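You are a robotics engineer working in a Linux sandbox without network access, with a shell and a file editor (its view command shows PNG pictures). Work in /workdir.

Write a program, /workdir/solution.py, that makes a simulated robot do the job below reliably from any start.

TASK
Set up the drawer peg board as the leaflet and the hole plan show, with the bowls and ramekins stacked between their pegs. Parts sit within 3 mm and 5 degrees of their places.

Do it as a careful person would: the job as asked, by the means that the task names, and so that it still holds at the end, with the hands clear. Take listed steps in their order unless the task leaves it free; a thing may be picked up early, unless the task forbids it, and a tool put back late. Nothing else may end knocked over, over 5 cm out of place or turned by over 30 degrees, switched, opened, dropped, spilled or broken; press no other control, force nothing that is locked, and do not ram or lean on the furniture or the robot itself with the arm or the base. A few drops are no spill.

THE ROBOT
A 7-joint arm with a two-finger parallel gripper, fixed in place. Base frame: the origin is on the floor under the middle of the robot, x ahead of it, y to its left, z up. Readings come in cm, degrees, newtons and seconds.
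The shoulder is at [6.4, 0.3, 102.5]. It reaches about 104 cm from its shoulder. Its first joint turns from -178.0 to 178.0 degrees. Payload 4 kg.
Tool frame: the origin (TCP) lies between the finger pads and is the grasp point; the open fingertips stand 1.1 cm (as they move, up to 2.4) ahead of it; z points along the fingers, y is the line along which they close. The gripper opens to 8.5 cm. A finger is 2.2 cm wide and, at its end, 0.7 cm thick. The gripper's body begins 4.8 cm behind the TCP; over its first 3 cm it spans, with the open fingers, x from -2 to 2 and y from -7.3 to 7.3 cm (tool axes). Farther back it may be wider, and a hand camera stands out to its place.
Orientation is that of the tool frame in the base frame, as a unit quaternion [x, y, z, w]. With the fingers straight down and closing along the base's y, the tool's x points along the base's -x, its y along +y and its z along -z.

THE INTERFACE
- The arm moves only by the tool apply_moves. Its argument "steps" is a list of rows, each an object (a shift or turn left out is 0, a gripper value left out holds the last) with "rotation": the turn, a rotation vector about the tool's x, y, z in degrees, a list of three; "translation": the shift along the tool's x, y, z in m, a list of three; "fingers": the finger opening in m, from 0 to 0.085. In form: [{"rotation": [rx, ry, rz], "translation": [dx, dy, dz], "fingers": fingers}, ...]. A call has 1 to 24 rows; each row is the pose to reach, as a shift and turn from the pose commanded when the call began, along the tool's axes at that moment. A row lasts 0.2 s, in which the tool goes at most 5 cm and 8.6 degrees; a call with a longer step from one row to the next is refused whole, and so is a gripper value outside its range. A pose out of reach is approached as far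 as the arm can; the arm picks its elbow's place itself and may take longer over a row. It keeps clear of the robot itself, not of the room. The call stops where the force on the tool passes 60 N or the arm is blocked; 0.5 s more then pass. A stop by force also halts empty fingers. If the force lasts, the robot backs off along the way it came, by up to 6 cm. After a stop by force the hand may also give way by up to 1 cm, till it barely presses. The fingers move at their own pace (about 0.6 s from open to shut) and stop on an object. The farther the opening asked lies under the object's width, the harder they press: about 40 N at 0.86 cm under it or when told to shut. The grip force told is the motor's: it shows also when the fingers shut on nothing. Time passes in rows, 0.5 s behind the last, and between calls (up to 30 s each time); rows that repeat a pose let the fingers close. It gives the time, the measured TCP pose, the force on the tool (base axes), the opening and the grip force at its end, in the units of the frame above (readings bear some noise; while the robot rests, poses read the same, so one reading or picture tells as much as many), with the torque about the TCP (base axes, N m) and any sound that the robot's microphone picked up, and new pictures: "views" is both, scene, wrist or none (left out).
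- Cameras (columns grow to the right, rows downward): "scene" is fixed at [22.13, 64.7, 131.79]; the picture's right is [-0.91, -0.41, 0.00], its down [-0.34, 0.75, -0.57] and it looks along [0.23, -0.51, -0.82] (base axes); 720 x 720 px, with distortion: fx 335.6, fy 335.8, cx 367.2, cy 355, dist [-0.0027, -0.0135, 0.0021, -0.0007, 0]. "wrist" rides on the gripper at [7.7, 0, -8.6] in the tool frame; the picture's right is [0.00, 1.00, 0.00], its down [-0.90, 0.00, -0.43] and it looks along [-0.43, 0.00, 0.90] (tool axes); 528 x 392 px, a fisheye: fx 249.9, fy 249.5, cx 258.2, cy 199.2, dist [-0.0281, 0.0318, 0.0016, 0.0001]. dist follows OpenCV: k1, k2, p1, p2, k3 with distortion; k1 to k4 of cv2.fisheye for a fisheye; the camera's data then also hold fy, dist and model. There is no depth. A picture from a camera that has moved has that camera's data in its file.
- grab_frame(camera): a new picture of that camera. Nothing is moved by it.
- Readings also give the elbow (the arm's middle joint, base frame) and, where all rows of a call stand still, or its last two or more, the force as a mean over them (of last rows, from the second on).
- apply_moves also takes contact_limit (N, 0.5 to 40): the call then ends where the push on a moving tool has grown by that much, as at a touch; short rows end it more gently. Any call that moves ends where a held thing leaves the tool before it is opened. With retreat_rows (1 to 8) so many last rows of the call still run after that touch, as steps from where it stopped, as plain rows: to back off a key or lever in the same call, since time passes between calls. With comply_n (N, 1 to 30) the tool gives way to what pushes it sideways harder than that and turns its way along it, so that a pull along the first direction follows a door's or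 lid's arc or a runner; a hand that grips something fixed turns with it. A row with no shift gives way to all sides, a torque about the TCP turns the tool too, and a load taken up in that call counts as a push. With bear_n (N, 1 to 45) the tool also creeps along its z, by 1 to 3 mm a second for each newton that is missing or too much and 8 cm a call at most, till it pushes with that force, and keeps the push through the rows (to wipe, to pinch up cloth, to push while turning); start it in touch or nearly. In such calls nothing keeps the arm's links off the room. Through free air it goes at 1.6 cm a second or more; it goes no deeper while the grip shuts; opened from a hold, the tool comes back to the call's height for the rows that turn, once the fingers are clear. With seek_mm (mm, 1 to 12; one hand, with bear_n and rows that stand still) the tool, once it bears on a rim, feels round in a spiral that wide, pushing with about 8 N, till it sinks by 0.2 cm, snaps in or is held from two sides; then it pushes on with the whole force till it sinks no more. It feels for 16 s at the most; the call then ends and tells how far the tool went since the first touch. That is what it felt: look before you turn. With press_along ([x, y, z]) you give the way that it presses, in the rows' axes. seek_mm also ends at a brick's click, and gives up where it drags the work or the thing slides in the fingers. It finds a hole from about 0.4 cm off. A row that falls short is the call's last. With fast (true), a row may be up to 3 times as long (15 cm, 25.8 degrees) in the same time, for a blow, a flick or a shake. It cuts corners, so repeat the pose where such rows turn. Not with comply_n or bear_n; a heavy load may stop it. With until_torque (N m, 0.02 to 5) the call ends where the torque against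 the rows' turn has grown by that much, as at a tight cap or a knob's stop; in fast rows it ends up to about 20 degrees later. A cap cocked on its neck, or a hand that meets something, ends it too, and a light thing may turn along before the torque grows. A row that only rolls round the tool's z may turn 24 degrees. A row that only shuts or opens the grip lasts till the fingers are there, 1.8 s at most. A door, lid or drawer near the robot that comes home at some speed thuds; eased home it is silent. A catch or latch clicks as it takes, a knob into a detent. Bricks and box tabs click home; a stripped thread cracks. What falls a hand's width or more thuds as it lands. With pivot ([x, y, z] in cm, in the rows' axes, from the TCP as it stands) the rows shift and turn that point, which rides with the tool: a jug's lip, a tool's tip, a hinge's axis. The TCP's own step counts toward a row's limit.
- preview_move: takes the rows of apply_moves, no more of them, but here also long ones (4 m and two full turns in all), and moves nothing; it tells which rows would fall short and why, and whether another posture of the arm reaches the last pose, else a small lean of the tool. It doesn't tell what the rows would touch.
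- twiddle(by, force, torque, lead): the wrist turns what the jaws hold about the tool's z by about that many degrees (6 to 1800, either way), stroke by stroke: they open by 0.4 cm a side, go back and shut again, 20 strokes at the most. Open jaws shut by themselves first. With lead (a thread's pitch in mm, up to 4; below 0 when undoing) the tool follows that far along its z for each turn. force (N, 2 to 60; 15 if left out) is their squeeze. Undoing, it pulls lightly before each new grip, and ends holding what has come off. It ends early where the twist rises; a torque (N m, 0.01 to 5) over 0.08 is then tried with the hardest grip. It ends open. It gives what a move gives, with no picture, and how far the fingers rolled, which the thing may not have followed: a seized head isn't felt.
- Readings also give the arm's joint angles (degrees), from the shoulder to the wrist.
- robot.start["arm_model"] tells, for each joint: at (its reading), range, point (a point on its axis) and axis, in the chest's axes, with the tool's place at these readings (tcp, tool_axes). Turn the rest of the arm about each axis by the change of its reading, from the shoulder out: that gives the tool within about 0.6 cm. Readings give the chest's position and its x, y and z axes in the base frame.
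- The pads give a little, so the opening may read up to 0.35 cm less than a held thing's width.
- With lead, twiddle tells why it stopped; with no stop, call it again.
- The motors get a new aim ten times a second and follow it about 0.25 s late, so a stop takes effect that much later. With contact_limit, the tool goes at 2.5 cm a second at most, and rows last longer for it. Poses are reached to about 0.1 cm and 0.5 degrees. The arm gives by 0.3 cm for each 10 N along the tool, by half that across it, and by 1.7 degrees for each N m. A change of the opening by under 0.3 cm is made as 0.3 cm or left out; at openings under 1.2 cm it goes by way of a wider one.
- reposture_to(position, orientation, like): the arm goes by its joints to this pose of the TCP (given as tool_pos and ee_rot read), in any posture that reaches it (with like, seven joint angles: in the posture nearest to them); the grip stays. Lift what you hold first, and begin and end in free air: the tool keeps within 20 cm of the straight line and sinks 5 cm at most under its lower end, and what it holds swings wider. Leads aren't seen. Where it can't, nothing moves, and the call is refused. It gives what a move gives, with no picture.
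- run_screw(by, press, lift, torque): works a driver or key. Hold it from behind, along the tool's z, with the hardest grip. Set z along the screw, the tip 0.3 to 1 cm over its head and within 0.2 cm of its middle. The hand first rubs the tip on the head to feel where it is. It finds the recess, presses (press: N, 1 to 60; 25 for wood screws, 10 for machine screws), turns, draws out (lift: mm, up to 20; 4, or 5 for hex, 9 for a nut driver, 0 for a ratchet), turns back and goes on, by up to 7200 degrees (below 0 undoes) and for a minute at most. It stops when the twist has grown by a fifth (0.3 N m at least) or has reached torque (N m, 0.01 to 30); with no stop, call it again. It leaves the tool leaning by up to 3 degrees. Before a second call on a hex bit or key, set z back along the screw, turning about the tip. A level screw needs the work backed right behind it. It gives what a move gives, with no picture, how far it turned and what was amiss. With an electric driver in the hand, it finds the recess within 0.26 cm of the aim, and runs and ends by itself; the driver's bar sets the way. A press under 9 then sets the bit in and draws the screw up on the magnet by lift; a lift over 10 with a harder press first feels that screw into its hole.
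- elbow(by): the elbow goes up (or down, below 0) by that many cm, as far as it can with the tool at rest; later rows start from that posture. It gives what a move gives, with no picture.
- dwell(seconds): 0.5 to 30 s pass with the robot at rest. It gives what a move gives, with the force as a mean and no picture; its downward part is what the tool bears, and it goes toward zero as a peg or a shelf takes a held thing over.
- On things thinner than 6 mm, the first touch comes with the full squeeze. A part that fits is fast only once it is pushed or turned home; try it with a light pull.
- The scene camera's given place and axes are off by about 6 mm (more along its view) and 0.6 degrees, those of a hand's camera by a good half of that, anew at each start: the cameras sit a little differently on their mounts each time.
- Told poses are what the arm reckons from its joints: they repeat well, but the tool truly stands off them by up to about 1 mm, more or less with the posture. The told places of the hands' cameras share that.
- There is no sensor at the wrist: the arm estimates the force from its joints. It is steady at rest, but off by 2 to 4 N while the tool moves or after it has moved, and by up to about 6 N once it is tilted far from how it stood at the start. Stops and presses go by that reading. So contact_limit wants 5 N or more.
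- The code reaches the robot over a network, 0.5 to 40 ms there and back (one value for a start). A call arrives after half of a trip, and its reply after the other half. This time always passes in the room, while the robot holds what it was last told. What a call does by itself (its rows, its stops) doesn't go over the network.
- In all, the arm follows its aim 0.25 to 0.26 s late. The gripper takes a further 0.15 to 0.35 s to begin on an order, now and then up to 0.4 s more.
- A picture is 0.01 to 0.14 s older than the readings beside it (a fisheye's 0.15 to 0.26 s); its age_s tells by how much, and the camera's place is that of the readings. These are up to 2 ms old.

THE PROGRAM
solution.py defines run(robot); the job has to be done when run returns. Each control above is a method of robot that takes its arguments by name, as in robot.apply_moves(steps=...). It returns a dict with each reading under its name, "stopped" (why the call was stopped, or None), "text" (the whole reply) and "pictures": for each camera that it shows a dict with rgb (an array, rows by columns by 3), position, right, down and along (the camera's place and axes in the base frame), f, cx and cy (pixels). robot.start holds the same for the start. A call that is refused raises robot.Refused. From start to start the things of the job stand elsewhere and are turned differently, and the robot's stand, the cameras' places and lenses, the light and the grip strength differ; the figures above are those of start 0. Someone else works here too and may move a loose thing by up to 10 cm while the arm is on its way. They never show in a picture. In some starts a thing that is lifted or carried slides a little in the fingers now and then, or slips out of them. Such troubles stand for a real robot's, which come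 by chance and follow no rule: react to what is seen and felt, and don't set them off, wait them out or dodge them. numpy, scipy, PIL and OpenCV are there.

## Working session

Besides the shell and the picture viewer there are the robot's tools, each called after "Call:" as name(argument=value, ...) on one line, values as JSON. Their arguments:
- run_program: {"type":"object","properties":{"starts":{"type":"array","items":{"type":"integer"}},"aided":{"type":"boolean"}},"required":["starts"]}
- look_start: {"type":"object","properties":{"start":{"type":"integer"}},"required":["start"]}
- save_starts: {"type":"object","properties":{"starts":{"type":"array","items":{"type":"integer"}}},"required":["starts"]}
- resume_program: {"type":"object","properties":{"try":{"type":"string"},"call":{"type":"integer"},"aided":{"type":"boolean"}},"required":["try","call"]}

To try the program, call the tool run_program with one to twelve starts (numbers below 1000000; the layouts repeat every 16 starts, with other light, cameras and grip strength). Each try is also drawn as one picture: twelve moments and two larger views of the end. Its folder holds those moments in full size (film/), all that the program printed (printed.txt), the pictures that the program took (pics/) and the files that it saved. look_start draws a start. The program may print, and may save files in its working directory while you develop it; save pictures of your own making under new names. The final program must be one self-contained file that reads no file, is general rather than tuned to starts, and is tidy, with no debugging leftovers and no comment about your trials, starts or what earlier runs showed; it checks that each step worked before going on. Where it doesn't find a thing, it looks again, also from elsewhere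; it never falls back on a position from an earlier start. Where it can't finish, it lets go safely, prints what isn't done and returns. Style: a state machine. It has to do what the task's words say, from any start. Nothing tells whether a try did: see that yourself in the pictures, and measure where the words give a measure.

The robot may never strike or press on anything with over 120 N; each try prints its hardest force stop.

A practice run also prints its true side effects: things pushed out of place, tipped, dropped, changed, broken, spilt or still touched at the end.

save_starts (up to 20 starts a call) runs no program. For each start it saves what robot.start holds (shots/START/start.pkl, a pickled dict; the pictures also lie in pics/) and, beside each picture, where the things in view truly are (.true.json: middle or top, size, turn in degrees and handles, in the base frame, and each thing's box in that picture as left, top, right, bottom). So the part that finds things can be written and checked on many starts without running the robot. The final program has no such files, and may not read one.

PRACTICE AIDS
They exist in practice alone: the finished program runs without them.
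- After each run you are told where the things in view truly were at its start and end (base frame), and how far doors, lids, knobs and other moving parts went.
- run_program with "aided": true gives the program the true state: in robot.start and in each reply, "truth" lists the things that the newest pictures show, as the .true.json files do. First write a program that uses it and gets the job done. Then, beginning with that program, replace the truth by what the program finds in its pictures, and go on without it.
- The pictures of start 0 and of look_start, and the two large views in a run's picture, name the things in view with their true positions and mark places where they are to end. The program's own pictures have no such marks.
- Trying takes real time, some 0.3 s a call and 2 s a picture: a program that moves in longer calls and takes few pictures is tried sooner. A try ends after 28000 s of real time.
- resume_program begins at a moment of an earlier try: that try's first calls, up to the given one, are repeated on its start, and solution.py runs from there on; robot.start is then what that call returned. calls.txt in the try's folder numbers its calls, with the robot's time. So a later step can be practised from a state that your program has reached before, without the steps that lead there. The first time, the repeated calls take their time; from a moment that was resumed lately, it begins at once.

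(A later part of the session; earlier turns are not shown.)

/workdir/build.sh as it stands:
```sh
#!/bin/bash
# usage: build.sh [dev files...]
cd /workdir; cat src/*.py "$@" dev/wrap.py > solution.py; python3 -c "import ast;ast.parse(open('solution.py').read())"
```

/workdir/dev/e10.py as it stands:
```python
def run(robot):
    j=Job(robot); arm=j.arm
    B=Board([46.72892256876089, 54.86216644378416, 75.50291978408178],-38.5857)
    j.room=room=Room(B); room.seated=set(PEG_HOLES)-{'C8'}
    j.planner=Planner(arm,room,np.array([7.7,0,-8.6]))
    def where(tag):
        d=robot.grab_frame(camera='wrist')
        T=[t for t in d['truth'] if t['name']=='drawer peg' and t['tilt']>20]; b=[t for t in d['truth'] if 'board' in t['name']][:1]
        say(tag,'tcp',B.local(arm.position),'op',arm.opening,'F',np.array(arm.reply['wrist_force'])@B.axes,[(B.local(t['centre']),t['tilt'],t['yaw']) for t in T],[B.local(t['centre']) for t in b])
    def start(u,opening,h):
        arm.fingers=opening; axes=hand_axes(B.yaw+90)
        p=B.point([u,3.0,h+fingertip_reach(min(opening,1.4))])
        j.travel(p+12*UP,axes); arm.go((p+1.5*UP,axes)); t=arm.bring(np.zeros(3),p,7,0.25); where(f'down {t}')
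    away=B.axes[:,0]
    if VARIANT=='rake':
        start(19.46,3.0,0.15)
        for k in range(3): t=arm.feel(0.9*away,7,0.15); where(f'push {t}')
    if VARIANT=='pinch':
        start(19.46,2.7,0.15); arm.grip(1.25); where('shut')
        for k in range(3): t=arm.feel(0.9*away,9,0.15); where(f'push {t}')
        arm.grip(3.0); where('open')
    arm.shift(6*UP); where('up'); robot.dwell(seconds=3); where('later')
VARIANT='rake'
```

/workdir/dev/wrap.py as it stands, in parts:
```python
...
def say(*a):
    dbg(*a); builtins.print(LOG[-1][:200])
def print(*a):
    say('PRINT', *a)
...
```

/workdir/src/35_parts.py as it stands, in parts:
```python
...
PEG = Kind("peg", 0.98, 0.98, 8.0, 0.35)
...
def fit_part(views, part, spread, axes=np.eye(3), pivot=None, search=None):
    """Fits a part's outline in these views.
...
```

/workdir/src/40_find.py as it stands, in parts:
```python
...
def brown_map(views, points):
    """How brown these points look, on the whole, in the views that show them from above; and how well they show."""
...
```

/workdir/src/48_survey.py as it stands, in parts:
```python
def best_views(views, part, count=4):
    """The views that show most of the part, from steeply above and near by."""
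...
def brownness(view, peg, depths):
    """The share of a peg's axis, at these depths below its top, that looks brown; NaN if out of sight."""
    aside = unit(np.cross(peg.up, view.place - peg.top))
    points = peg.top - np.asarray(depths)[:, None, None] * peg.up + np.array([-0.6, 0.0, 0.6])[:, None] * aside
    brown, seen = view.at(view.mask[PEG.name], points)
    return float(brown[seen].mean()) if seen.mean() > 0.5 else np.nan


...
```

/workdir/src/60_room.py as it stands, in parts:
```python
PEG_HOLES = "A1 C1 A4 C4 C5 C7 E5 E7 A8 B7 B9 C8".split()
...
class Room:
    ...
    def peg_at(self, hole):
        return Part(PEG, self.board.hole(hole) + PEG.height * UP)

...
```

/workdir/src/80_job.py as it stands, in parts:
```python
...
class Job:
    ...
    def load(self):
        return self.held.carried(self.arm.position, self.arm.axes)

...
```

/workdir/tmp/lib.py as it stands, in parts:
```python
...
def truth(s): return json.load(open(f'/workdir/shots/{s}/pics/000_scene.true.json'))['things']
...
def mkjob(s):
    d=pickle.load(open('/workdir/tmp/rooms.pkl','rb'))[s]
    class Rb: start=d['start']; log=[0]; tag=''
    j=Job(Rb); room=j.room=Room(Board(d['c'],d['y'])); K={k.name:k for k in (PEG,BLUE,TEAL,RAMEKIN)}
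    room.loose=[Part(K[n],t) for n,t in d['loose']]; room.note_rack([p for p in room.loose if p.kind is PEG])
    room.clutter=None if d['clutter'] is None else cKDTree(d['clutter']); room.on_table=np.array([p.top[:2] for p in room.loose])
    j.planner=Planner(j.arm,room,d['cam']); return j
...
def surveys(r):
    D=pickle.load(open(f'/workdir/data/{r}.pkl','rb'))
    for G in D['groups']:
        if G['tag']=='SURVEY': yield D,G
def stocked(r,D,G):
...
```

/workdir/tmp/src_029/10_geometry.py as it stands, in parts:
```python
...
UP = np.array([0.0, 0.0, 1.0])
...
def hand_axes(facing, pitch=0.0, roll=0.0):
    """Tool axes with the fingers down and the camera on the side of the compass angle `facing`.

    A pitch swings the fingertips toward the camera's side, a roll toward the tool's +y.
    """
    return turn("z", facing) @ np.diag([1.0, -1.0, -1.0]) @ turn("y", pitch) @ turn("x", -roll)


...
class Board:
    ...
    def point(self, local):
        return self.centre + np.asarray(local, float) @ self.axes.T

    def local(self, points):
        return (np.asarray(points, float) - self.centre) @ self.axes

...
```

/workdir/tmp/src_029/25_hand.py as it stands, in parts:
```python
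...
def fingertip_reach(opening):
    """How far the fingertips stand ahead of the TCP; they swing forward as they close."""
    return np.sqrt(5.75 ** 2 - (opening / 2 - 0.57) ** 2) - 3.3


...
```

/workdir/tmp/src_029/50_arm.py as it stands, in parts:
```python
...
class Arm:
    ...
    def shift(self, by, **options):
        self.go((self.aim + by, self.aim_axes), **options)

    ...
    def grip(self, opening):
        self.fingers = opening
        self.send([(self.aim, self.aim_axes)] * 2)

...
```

Call:
resume_program(try="029_start11", call=894, aided=true)

```text
start 11: the program ran to its end; ended at 1789 s after 5 calls; force stops 0; side effects: none; picture: runs/030_start11/film.png
truly, at the start (base frame, cm): drawer peg board middle [46.6, 54.6, 74.7], turned -39.0 degrees; drawer peg middle [11.7, 59.7, 78.9], turned -42.0 degrees; drawer peg middle [14.8, 56.8, 78.9], turned -42.0 degrees; drawer peg middle [17.9, 54.0, 78.9], turned -42.0 degrees; drawer peg middle [21.0, 51.2, 78.9], turned -42.0 degrees; drawer peg middle [24.1, 48.3, 78.9], turned -42.0 degrees; drawer peg middle [27.2, 45.5, 78.9], turned -42.0 degrees; drawer peg middle [30.3, 42.7, 78.9], turned -42.0 degrees; drawer peg middle [33.4, 39.9, 78.9], turned -42.0 degrees; drawer peg middle [36.5, 37.0, 78.9], turned -42.0 degrees; drawer peg middle [39.6, 34.2, 78.9], turned -42.0 degrees; drawer peg middle [42.7, 31.4, 78.9], turned -42.0 degrees; drawer peg middle [45.8, 28.6, 78.9], turned -42.0 degrees; blue dessert bowl middle [21.9, 69.3, 76.6], turned -45.0 degrees; blue dessert bowl middle [35.0, 84.5, 76.6], turned -63.0 degrees; teal dip bowl middle [55.5, 24.4, 76.0], turned -50.0 degrees
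truly, at the end (base frame, cm): drawer peg board middle [46.6, 54.7, 74.7], turned -39.0 degrees; drawer peg middle [56.7, 41.8, 79.0], turned -91.0 degrees; drawer peg middle [62.3, 43.2, 75.0], turned 141.0 degrees; drawer peg middle [50.4, 46.7, 79.0], turned -108.0 degrees; drawer peg middle [29.3, 58.6, 79.0], turned 157.0 degrees; drawer peg middle [34.2, 64.8, 79.0], turned 116.0 degrees; drawer peg middle [51.7, 61.1, 79.0], turned -56.0 degrees; drawer peg middle [38.6, 51.1, 79.0], turned -97.0 degrees; drawer peg middle [43.6, 57.4, 79.0], turned -44.0 degrees; drawer peg middle [46.7, 54.9, 79.0], turned 36.0 degrees; drawer peg middle [58.0, 56.1, 79.0], turned 166.0 degrees; drawer peg middle [53.0, 49.9, 79.0], turned -32.0 degrees; drawer peg middle [51.1, 41.2, 79.0], turned -29.0 degrees; blue dessert bowl middle [21.9, 69.3, 76.6], turned -45.0 degrees; blue dessert bowl middle [35.0, 84.5, 76.6], turned -63.0 degrees; teal dip bowl middle [55.5, 24.4, 76.0], turned -50.0 degrees
,p,7,0.25); where(f'down {t}')
    ~~~~~~~~^^^^^^^^^^^^^^
  File "solution.py", line 1434, in travel
    raise Halted("the pose is out of reach")
<run_path>.Halted: the pose is out of reach
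```

```bash
cd /workdir && python3 - <<'E'
s=open('dev/e10.py').read()
s=s.replace("axes=hand_axes(B.yaw+90)\n        p=B.point([u,3.0,h+fingertip_reach(min(opening,1.4))])","axes=hand_axes(B.yaw+90,25)\n        p=B.point([u,1.5,h])-axes@[-1.1,0,fingertip_reach(min(opening,1.4))]")
open('dev/e10.py','w').write(s)
E
./build.sh dev/e10.py
```

```text
(no output)
```

Call:
resume_program(try="029_start11", call=894, aided=true)

```text
start 11: the program ran to its end; ended at 1799 s after 15 calls; force stops 0; side effects: none; picture: runs/031_start11/film.png
truly, at the start (base frame, cm): drawer peg board middle [46.6, 54.6, 74.7], turned -39.0 degrees; drawer peg middle [11.7, 59.7, 78.9], turned -42.0 degrees; drawer peg middle [14.8, 56.8, 78.9], turned -42.0 degrees; drawer peg middle [17.9, 54.0, 78.9], turned -42.0 degrees; drawer peg middle [21.0, 51.2, 78.9], turned -42.0 degrees; drawer peg middle [24.1, 48.3, 78.9], turned -42.0 degrees; drawer peg middle [27.2, 45.5, 78.9], turned -42.0 degrees; drawer peg middle [30.3, 42.7, 78.9], turned -42.0 degrees; drawer peg middle [33.4, 39.9, 78.9], turned -42.0 degrees; drawer peg middle [36.5, 37.0, 78.9], turned -42.0 degrees; drawer peg middle [39.6, 34.2, 78.9], turned -42.0 degrees; drawer peg middle [42.7, 31.4, 78.9], turned -42.0 degrees; drawer peg middle [45.8, 28.6, 78.9], turned -42.0 degrees; blue dessert bowl middle [21.9, 69.3, 76.6], turned -45.0 degrees; blue dessert bowl middle [35.0, 84.5, 76.6], turned -63.0 degrees; teal dip bowl middle [55.5, 24.4, 76.0], turned -50.0 degrees
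truly, at the end (base frame, cm): drawer peg board middle [46.6, 54.7, 74.7], turned -39.0 degrees; drawer peg middle [56.7, 41.8, 79.0], turned -91.0 degrees; drawer peg middle [63.4, 42.2, 75.0], turned 141.0 degrees; drawer peg middle [50.4, 46.7, 79.0], turned -108.0 degrees; drawer peg middle [29.3, 58.6, 79.0], turned 157.0 degrees; drawer peg middle [34.2, 64.8, 79.0], turned 116.0 degrees; drawer peg middle [51.7, 61.1, 79.0], turned -56.0 degrees; drawer peg middle [38.6, 51.1, 79.0], turned -97.0 degrees; drawer peg middle [43.6, 57.4, 79.0], turned -44.0 degrees; drawer peg middle [46.7, 54.9, 79.0], turned 36.0 degrees; drawer peg middle [58.0, 56.1, 79.0], turned 166.0 degrees; drawer peg middle [53.0, 49.9, 79.0], turned -32.0 degrees; drawer peg middle [51.1, 41.2, 79.0], turned -29.0 degrees; blue dessert bowl middle [21.9, 69.3, 76.6], turned -45.0 degrees; blue dessert bowl middle [35.0, 84.5, 76.6], turned -63.0 degrees; teal dip bowl middle [55.5, 24.4, 76.0], turned -50.0 degrees
down False tcp [19.47  1.42  2.83] op 2.96 F [ 1.26 -0.78  0.5 ] [(array([19.45,  0.6 , -0.5 ]), 90, 141.0)] [array([ 0.  , -0.21, -0.8 ])]
push False tcp [20.36  1.43  2.79] op 2.96 F [ 1.01 -1.75 -0.9 ] [(array([19.45,  0.6 , -0.5 ]), 90, 141.0)] [array([ 0.  , -0.21, -0.8 ])]
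push False tcp [21.25  1.41  2.81] op 2.96 F [ 0.58 -0.56 -0.9 ] [(array([20.37,  0.56, -0.5 ]), 90, 141.0)] [array([ 0.  , -0.21, -0.8 ])]
push False tcp [22.13  1.43  2.91] op 2.96 F [ 0.23 -0.45  2.1 ] [(array([20.93,  0.5 , -0.5 ]), 90, 141.0)] [array([ 0.  , -0.21, -0.8 ])]
up tcp [22.14  1.48  8.88] op 2.96 F [ 0.45 -1.69  0.1 ] [(array([20.93,  0.5 , -0.5 ]), 90, 141.0)] [array([ 0.  , -0.21, -0.8 ])]
later tcp [22.14  1.48  8.88] op 2.96 F [ 0.45 -1.69  0.1 ] [(array([20.93,  0.5 , -0.5 ]), 90, 141.0)] [array([ 0.  , -0.21, -0.8 ])]
```

```bash
cd /workdir && cat > tmp/t69.py <<'E'
exec(open('/workdir/tmp/lib.py').read())
for s in range(16):
    j=mkjob(s); R=j.room; k=R.rack
    c=[R.board.local(k.centre+k.axes@[a*k.half_size[0],b*k.half_size[1],0]) for a in(-1,1) for b in (-1,1)]
    c=sorted(sorted(c,key=lambda p:p[0])[:2],key=lambda p:-p[1])[:1]+sorted(sorted(c,key=lambda p:p[0])[2:],key=lambda p:-p[1])[:1]
    print(s,'rack back edge',c[0],c[1],'gaps at -18,0,18',np.round([-11-np.interp(u,[c[0][0],c[1][0]],[c[0][1],c[1][1]]) for u in(-18,0,18)],1),'shoulder',R.board.local(j.arm.shoulder)[:2])
print([ (t['name'],t.get('size')) for t in truth(100) if 'peg' not in t['name'] and 'bowl' not in t['name'] and 'ram' not in t['name']])
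E
python3 tmp/t69.py
```

```text
0 rack back edge [-24.4  -19.49  -0.04] [ 26.22 -15.74  -0.04] gaps at -18,0,18 [8.  6.7 5.3] shoulder [  8.24 -58.68]
1 rack back edge [ -8.23 -15.28  -0.07] [ 30.33 -17.06  -0.07] gaps at -18,0,18 [4.3 4.7 5.5] shoulder [  1.82 -52.68]
2 rack back edge [-29.73 -17.28  -0.05] [ 21.42 -15.88  -0.05] gaps at -18,0,18 [6.  5.5 5. ] shoulder [ -7.89 -51.58]
3 rack back edge [-23.78 -21.31  -0.04] [ 27.21 -17.31  -0.04] gaps at -18,0,18 [9.9 8.4 7. ] shoulder [ 17.13 -57.34]
4 rack back edge [-25.59 -21.05  -0.08] [ 25.59 -18.66  -0.08] gaps at -18,0,18 [9.7 8.9 8. ] shoulder [ 10.46 -59.92]
5 rack back edge [-29.09 -15.64  -0.05] [ 22.   -12.62  -0.05] gaps at -18,0,18 [4.  2.9 1.9] shoulder [  7.11 -50.8 ]
6 rack back edge [-25.24 -17.03  -0.03] [ 25.87 -15.12  -0.03] gaps at -18,0,18 [5.8 5.1 4.4] shoulder [  7.27 -48.27]
7 rack back edge [-32.42 -20.72  -0.13] [ 18.76 -17.89  -0.13] gaps at -18,0,18 [8.9 7.9 6.9] shoulder [ 10.93 -65.04]
8 rack back edge [-26.72 -19.5   -0.01] [ 24.37 -18.18  -0.01] gaps at -18,0,18 [8.3 7.8 7.3] shoulder [ -2.37 -57.94]
9 rack back edge [-18.75 -19.03  -0.03] [ 32.37 -17.17  -0.03] gaps at -18,0,18 [8.  7.3 6.7] shoulder [ -0.97 -64.83]
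10 rack back edge [-30.01 -19.33  -0.04] [ 21.15 -19.46  -0.04] gaps at -18,0,18 [8.4 8.4 8.4] shoulder [  5.63 -52.17]
11 rack back edge [-32.81 -15.76  -0.09] [ 18.29 -19.08  -0.09] gaps at -18,0,18 [5.7 6.9 8.1] shoulder [  2.78 -68.01]
12 rack back edge [-22.81 -17.83  -0.01] [ 28.25 -15.25  -0.01] gaps at -18,0,18 [6.6 5.7 4.8] shoulder [ 12.58 -45.71]
13 rack back edge [-24.97 -18.    -0.02] [ 26.22 -18.12  -0.02] gaps at -18,0,18 [7.  7.1 7.1] shoulder [ -7.51 -54.25]
14 rack back edge [-18.2  -16.5   -0.08] [ 33.04 -14.99  -0.08] gaps at -18,0,18 [5.5 5.  4.4] shoulder [  5.93 -56.21]
15 rack back edge [-21.53 -18.15  -0.05] [ 29.62 -19.38  -0.05] gaps at -18,0,18 [7.2 7.7 8.1] shoulder [  1.57 -66.29]
[]
```

```bash
cd /workdir && python3 - <<'E'
s=open('dev/e10.py').read()
s=s.replace("p=B.point([u,1.5,h])","p=B.point([u,0.8,h])").replace("VARIANT='rake'","VARIANT='lift'")
s=s.replace("    arm.shift(6*UP)","""    if VARIANT=='lift':
        for shut in (1.3,0.9,0.0):
            start(19.46,2.7,0.1); arm.grip(shut); arm.grip(shut); where(f"shut {arm.reply['grasp_force']}")
            try: arm.shift(2*UP,step=0.5)
            except Halted as e: say(e)
            where('lift'); robot.dwell(seconds=3); where('wait'); arm.shift(-2*UP,step=0.5); arm.grip(2.7); arm.shift(10*UP)
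    arm.shift(6*UP)""")
open('dev/e10.py','w').write(s)
E
./build.sh dev/e10.py
```

```text
(no output)
```

Call:
resume_program(try="029_start11", call=894, aided=true)

```text
start 11: the program ran to its end; ended at 1841 s after 49 calls; force stops 0; side effects: none; picture: runs/032_start11/film.png
truly, at the start (base frame, cm): drawer peg board middle [46.6, 54.6, 74.7], turned -39.0 degrees; drawer peg middle [11.7, 59.7, 78.9], turned -42.0 degrees; drawer peg middle [14.8, 56.8, 78.9], turned -42.0 degrees; drawer peg middle [17.9, 54.0, 78.9], turned -42.0 degrees; drawer peg middle [21.0, 51.2, 78.9], turned -42.0 degrees; drawer peg middle [24.1, 48.3, 78.9], turned -42.0 degrees; drawer peg middle [27.2, 45.5, 78.9], turned -42.0 degrees; drawer peg middle [30.3, 42.7, 78.9], turned -42.0 degrees; drawer peg middle [33.4, 39.9, 78.9], turned -42.0 degrees; drawer peg middle [36.5, 37.0, 78.9], turned -42.0 degrees; drawer peg middle [39.6, 34.2, 78.9], turned -42.0 degrees; drawer peg middle [42.7, 31.4, 78.9], turned -42.0 degrees; drawer peg middle [45.8, 28.6, 78.9], turned -42.0 degrees; blue dessert bowl middle [21.9, 69.3, 76.6], turned -45.0 degrees; blue dessert bowl middle [35.0, 84.5, 76.6], turned -63.0 degrees; teal dip bowl middle [55.5, 24.4, 76.0], turned -50.0 degrees
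truly, at the end (base frame, cm): drawer peg board middle [46.5, 54.7, 74.7], turned -39.0 degrees; drawer peg middle [56.7, 41.8, 79.0], turned -91.0 degrees; drawer peg middle [64.3, 41.8, 75.0], turned -39.0 degrees; drawer peg middle [50.4, 46.8, 79.0], turned -108.0 degrees; drawer peg middle [29.2, 58.6, 79.0], turned 157.0 degrees; drawer peg middle [34.1, 64.9, 79.0], turned 116.0 degrees; drawer peg middle [51.7, 61.2, 79.0], turned -56.0 degrees; drawer peg middle [38.6, 51.2, 79.0], turned -97.0 degrees; drawer peg middle [43.6, 57.4, 79.0], turned -44.0 degrees; drawer peg middle [46.7, 54.9, 79.0], turned 36.0 degrees; drawer peg middle [57.9, 56.1, 79.0], turned 166.0 degrees; drawer peg middle [53.0, 49.9, 79.0], turned -32.0 degrees; drawer peg middle [51.1, 41.2, 79.0], turned -29.0 degrees; blue dessert bowl middle [21.9, 69.3, 76.6], turned -45.0 degrees; blue dessert bowl middle [35.0, 84.5, 76.6], turned -63.0 degrees; teal dip bowl middle [55.5, 24.4, 76.0], turned -50.0 degrees
down False tcp [19.47  0.74  2.78] op 2.68 F [ 0.61 -0.28  0.9 ] [(array([19.45,  0.6 , -0.5 ]), 90, 141.0)] [array([ 0.  , -0.21, -0.8 ])]
shut 0.4 tcp [19.49  0.75  2.81] op 1.27 F [ 1.28 -0.    0.8 ] [(array([19.45,  0.6 , -0.5 ]), 90, 141.0)] [array([ 0.  , -0.21, -0.8 ])]
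lift tcp [19.46  0.76  4.79] op 1.27 F [ 1.37 -0.44 -1.4 ] [(array([19.45,  0.6 , -0.5 ]), 90, 141.0)] [array([ 0.  , -0.21, -0.8 ])]
wait tcp [19.46  0.76  4.79] op 1.27 F [ 1.37 -0.44 -1.4 ] [(array([19.45,  0.6 , -0.5 ]), 90, 141.0)] [array([ 0.  , -0.21, -0.8 ])]
down False tcp [19.45  0.77  2.76] op 2.68 F [ 2.11 -1.52  0.3 ] [(array([19.45,  0.6 , -0.5 ]), 90, 141.0)] [array([ 0.  , -0.21, -0.8 ])]
shut 0.4 tcp [19.46  0.81  2.9 ] op 1.0 F [ 2.19 -0.81  2.4 ] [(array([19.45,  0.6 , -0.5 ]), 90, 141.0)] [array([ 0.  , -0.21, -0.8 ])]
lift tcp [19.47  0.77  4.8 ] op 0.96 F [ 1.3 -0.5 -2.2] [(array([19.87,  0.55, -0.5 ]), 90, 141.0)] [array([ 0.  , -0.21, -0.8 ])]
wait tcp [19.47  0.77  4.8 ] op 0.96 F [ 1.3 -0.5 -2.2] [(array([19.87,  0.55, -0.5 ]), 90, 141.0)] [array([ 0.  , -0.21, -0.8 ])]
down False tcp [19.38  0.72  2.7 ] op 2.76 F [ 1.53 -0.95 -0.5 ] [(array([19.88,  0.69, -0.5 ]), 90, 142.0)] [array([ 0.  , -0.21, -0.8 ])]
shut 33.8 tcp [19.42  0.85  3.07] op 0.0 F [ 1.92 -1.92  1.6 ] [(array([19.46,  0.74, -0.5 ]), 90, 141.0)] [array([-0.08, -0.27, -0.8 ])]
lift tcp [19.48  0.75  4.78] op 0.0 F [ 0.98 -1.39 -0.5 ] [(array([19.88,  0.69, -0.5 ]), 90, 141.0)] [array([-0.08, -0.27, -0.8 ])]
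wait tcp [19.48  0.75  4.78] op 0.0 F [ 0.98 -1.39 -0.5 ] [(array([19.88,  0.69, -0.5 ]), 90, 141.0)] [array([-0.08, -0.27, -0.8 ])]
up tcp [19.38  0.84 18.81] op 2.68 F [ 2.08 -0.52 -2.1 ] [(array([21.88,  0.75, -0.5 ]), 90, -39.0)] [array([-0.08, -0.27, -0.8 ])]
later tcp [19.38  0.84 18.81] op 2.68 F [ 2.08 -0.52 -2.1 ] [(array([21.88,  0.75, -0.5 ]), 90, -39.0)] [array([-0.08, -0.27, -0.8 ])]
```

```bash
cd /workdir && cat > tmp/t70.py <<'E'
import sys
exec(open('/workdir/tmp/lib.py').read())
rec=[]
for r in sys.argv[2:]:
    for D,G in surveys(r):
        views,room,raised=stocked(r,D,dict(G,shots=G['shots'][:12]))
        T=np.array([np.array(x['centre'])+4.5*UP for x in G['truth'] if x['name']=='drawer peg' and x['tilt']<20])
        for peg in [room.peg_at(h) for h in PEG_HOLES]+[p for p in room.loose if p.kind is PEG]:
            true=np.linalg.norm(T-peg.top,axis=1).min()<1.0
            vs=best_views(views,peg,6); f=fit_part(vs[:5],peg,(0.3,0.3,0.1,0,0,0)); 
            rec.append(dict(r=r,call=G['call'],at=room.board.local(peg.top),true=true,sh=f.shares,off=np.linalg.norm(f.top-peg.top),top=np.array([brownness(v,f,(0,.7,1.4,2.1)) for v in vs]),
              all=np.array([brownness(v,f,np.arange(0.5,8)) for v in vs]), cons=brown_map(views,f.top-np.arange(0.5,8)[:,None]*UP+np.zeros((1,1,3)))[0][0]))
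pickle.dump(rec,open(sys.argv[1],'wb'))
E
(python3 tmp/t70.py tmp/a.pkl 029_start0 029_start5 > tmp/o1.txt 2>&1 &); python3 tmp/t70.py tmp/b.pkl 029_start11 029_start14; sleep 3; cat tmp/o1.txt
cat > tmp/t71.py <<'E'
exec(open('/workdir/tmp/lib.py').read())
R=pickle.load(open('tmp/a.pkl','rb'))+pickle.load(open('tmp/b.pkl','rb'))
for x in R:
    n=((x['sh'][:,1]>0.45)&(x['top'][:len(x['sh'])]>0.4)).sum(); x['n']=n; ok=n>=2 and x['off']<0.5
    if ok!=x['true'] or (x['true'] and n<3): print(x['r'][9:],x['call'],x['at'].round(0),x['true'],n,round(x['off'],2),x['sh'][:,1],x['cons'])
print(Counter((bool(x['true']),int(x['n'])) for x in R))
for t in (True,False): 
    for name,f in (('min',lambda c:c.min()),('top3',lambda c:c[:3].min()),('mean',lambda c:c.mean())):
        print(t,name,np.percentile([f(x['cons']) for x in R if x['true']==t],[0,1,5,50,95,99,100]))
E
python3 tmp/t71.py
```

```text
0 13 [ -5. -24.   8.] True 2 0.01 [1.   0.86 0.23] [1.   1.   1.   1.   1.   1.   1.   0.93]
0 13 [  3. -22.   8.] True 2 0.01 [0.77 1.  ] [0.95 1.   1.   1.   1.   1.   1.   0.86]
0 13 [  7. -21.   8.] True 2 0.01 [1.   0.77] [0.92 1.   1.   1.   1.   1.   1.   1.  ]
0 13 [ 12. -20.   8.] True 2 0.02 [1.   0.91 0.23] [1.   1.   1.   0.99 1.   1.   1.   0.99]
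0 13 [ -1. -23.   8.] True 2 0.01 [1.   0.82] [1. 1. 1. 1. 1. 1. 1. 1.]
0 43 [  7. -21.   8.] True 2 0.01 [0.91 1.  ] [0.89 1.   1.   1.   1.   1.   1.   1.  ]
0 43 [ 12. -20.   8.] True 2 0.01 [1. 1.] [0.73 1.   1.   1.   1.   1.   1.   1.  ]
0 43 [  3. -22.   8.] True 2 0.0 [0.64 0.95] [1. 1. 1. 1. 1. 1. 1. 1.]
0 43 [ -1. -23.   8.] True 2 0.01 [0.73 0.91] [1.   1.   1.   1.   1.   1.   1.   0.98]
0 154 [-16.  -8.   8.] True 0 0.28 [0.14 0.18 0.   0.05 0.14] [0.8  0.84 0.93 0.98 1.   1.   1.   1.  ]
0 154 [ -5. -24.   8.] True 2 0.0 [0.95 1.  ] [1. 1. 1. 1. 1. 1. 1. 1.]
0 154 [-19. -27.   8.] False 2 0.05 [0.09 0.36 0.55 0.9 ] [0.41 0.43 0.52 0.57 0.47 0.47 0.48 0.28]
0 219 [  3. -22.   8.] True 2 0.01 [0.91 1.  ] [0.97 1.   1.   1.   1.   1.   1.   1.  ]
0 219 [ -1. -23.   8.] True 2 0.0 [0.82 1.  ] [1. 1. 1. 1. 1. 1. 1. 1.]
0 219 [  7. -21.   8.] True 2 0.01 [0.82 0.11 1.  ] [1. 1. 1. 1. 1. 1. 1. 1.]
0 305 [  3. -22.   8.] True 2 0.01 [1. 1.] [0.93 1.   1.   1.   1.   1.   1.   1.  ]
0 305 [  7. -21.   8.] True 2 0.01 [1.   0.86] [0.99 1.   1.   1.   1.   1.   1.   1.  ]
0 305 [ 12. -20.   8.] True 2 0.0 [1.   0.91 0.34] [1.   1.   1.   0.92 0.98 1.   1.   1.  ]
0 305 [-10.  19.   8.] False 2 0.23 [0.73 0.5  0.55 0.14] [0.62 0.62 0.61 0.61 0.87 1.   0.85 0.81]
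0 868 [16. -4.  8.] False 2 0.33 [0.23 0.73 0.45 0.18 0.14] [1.   1.   1.   1.   1.   1.   0.99 0.98]
5 12 [-14. -17.   8.] True 2 0.0 [1.   0.86] [1. 1. 1. 1. 1. 1. 1. 1.]
5 12 [  3. -16.   8.] True 2 0.01 [0.73 0.82 0.34 0.11 0.34] [1.   1.   1.   1.   1.   1.   0.93 0.85]
5 74 [ 15. -15.   8.] True 2 0.01 [1.   0.95] [1.   1.   1.   1.   0.98 1.   1.   0.98]
5 74 [  7. -16.   8.] True 2 0.01 [0.73 0.91] [1.   1.   1.   1.   1.   1.   1.   0.95]
5 74 [ 11. -15.   8.] True 2 0.01 [0.82 1.  ] [1.   1.   1.   1.   1.   1.   0.96 0.94]
5 74 [ -1. -16.   8.] True 2 0.0 [1.   0.82] [1. 1. 1. 1. 1. 1. 1. 1.]
5 74 [  3. -16.   8.] True 2 0.0 [0.82 0.82] [1. 1. 1. 1. 1. 1. 1. 1.]
5 288 [-26. -18.   8.] True 2 0.01 [1.   0.95 0.41 0.41] [1. 1. 1. 1. 1. 1. 1. 1.]
11 12 [-14. -19.   8.] True 2 0.0 [1.   0.95 0.8 ] [0.79 0.86 0.95 1.   1.   1.   1.   1.  ]
11 12 [ 11. -21.   8.] True 2 0.02 [1. 1.] [1. 1. 1. 1. 1. 1. 1. 1.]
11 12 [  7. -21.   8.] True 2 0.01 [1.   0.95] [0.83 0.98 1.   1.   1.   1.   1.   1.  ]
11 12 [  3. -20.   8.] True 2 0.01 [1. 1.] [0.79 0.94 1.   1.   1.   1.   1.   0.97]
11 12 [ -1. -20.   8.] True 2 0.01 [0.95 0.68] [0.88 1.   1.   1.   1.   1.   1.   1.  ]
11 12 [ -5. -20.   8.] True 2 0.01 [1.   0.91] [0.9 1.  1.  1.  1.  1.  1.  1. ]
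11 12 [ -9. -19.   8.] True 2 0.01 [1.   0.91] [1. 1. 1. 1. 1. 1. 1. 1.]
11 42 [  7. -21.   8.] True 2 0.0 [1. 1.] [0.8 1.  1.  1.  1.  1.  1.  1. ]
11 42 [ -1. -20.   8.] True 2 0.0 [1.   0.86] [0.9 1.  1.  1.  1.  1.  1.  1. ]
11 42 [ -5. -20.   8.] True 2 0.0 [1.   0.91] [0.89 1.   1.   1.   1.   1.   1.   1.  ]
11 42 [-14. -19.   8.] True 2 0.01 [1. 1. 0.] [0.74 1.   1.   1.   1.   1.   1.   1.  ]
11 42 [-10. -19.   8.] True 2 0.0 [1.   0.86] [0.85 1.   1.   1.   1.   1.   1.   1.  ]
11 42 [ 11. -21.   8.] True 2 0.01 [1.   0.95] [0.85 1.   1.   1.   1.   1.   1.   1.  ]
11 42 [  3. -20.   8.] True 2 0.0 [1. 1.] [0.85 1.   1.   1.   1.   1.   1.   1.  ]
11 110 [ -9. -19.   8.] True 2 0.01 [1. 1.] [0.98 1.   1.   1.   1.   1.   1.   1.  ]
11 234 [ 12. -21.   8.] True 2 0.0 [1. 1.] [1. 1. 1. 1. 1. 1. 1. 1.]
11 234 [  7. -21.   8.] True 2 0.0 [1. 1.] [0.86 0.98 1.   1.   1.   1.   1.   1.  ]
11 234 [  3. -20.   8.] True 2 0.0 [1.   0.95] [0.81 0.94 1.   1.   1.   1.   1.   1.  ]
11 234 [ -9. -19.   8.] True 2 0.0 [1. 1.] [1. 1. 1. 1. 1. 1. 1. 1.]
11 338 [ -9. -20.   8.] True 2 0.0 [1. 1.] [0.78 0.95 1.   1.   1.   1.   1.   1.  ]
11 338 [ 11. -21.   8.] True 2 0.01 [1.   0.95] [0.82 1.   1.   1.   1.   1.   1.   1.  ]
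11 338 [  7. -21.   8.] True 2 0.01 [1.   0.95] [0.79 1.   1.   1.   1.   1.   1.   1.  ]
11 476 [-10. -19.   8.] True 2 0.0 [1. 1.] [0.97 1.   1.   1.   1.   1.   1.   1.  ]
11 612 [ 8. -4.  8.] False 2 0.27 [0.   0.   0.5  0.5  0.18] [0.49 0.43 0.16 0.   0.   0.   0.   0.01]
14 12 [-15. -19.   8.] True 2 0.01 [1. 1.] [0.69 0.82 0.99 1.   1.   1.   0.99 0.94]
14 12 [-11. -18.   8.] True 2 0.01 [1.   0.82] [1. 1. 1. 1. 1. 1. 1. 1.]
14 12 [ -3. -18.   8.] True 2 0.0 [0.86 0.77] [1. 1. 1. 1. 1. 1. 1. 1.]
14 12 [  1. -18.   8.] True 2 0.01 [0.55 0.95] [1. 1. 1. 1. 1. 1. 1. 1.]
14 12 [ 10. -18.   8.] True 2 0.03 [1. 1.] [1. 1. 1. 1. 1. 1. 1. 1.]
14 12 [  6. -18.   8.] True 2 0.01 [0.73 1.  ] [1. 1. 1. 1. 1. 1. 1. 1.]
14 12 [ -7. -18.   8.] True 2 0.0 [1.   0.86] [1. 1. 1. 1. 1. 1. 1. 1.]
14 42 [ -7. -18.   8.] True 2 0.0 [1.   0.95] [1. 1. 1. 1. 1. 1. 1. 1.]
14 42 [ -3. -18.   8.] True 2 0.0 [1.   0.91] [1.   1.   1.   1.   1.   1.   0.97 0.93]
14 42 [ 10. -18.   8.] True 2 0.01 [1.   0.95] [1. 1. 1. 1. 1. 1. 1. 1.]
14 42 [ 14. -18.   8.] True 2 0.01 [1.   0.95] [1.   1.   1.   1.   1.   1.   0.99 1.  ]
14 42 [  1. -18.   8.] True 2 0.0 [1.   0.82] [1.   1.   1.   1.   1.   1.   1.   0.94]
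14 42 [  5. -18.   8.] True 2 0.0 [1.   0.77] [1. 1. 1. 1. 1. 1. 1. 1.]
Counter({(False, 0): 257, (True, 5): 173, (True, 4): 97, (True, 3): 82, (True, 2): 60, (False, 2): 4, (True, 0): 1})
True min [0.61 0.69 0.82 0.99 1.   1.   1.  ]
True top3 [0.61 0.74 0.83 1.   1.   1.   1.  ]
True mean [0.93 0.94 0.97 1.   1.   1.   1.  ]
False min [0.   0.   0.   0.   0.04 0.33 0.98]
False top3 [0.   0.   0.   0.   0.11 0.43 1.  ]
False mean [0.   0.   0.   0.01 0.19 0.59 1.  ]
```

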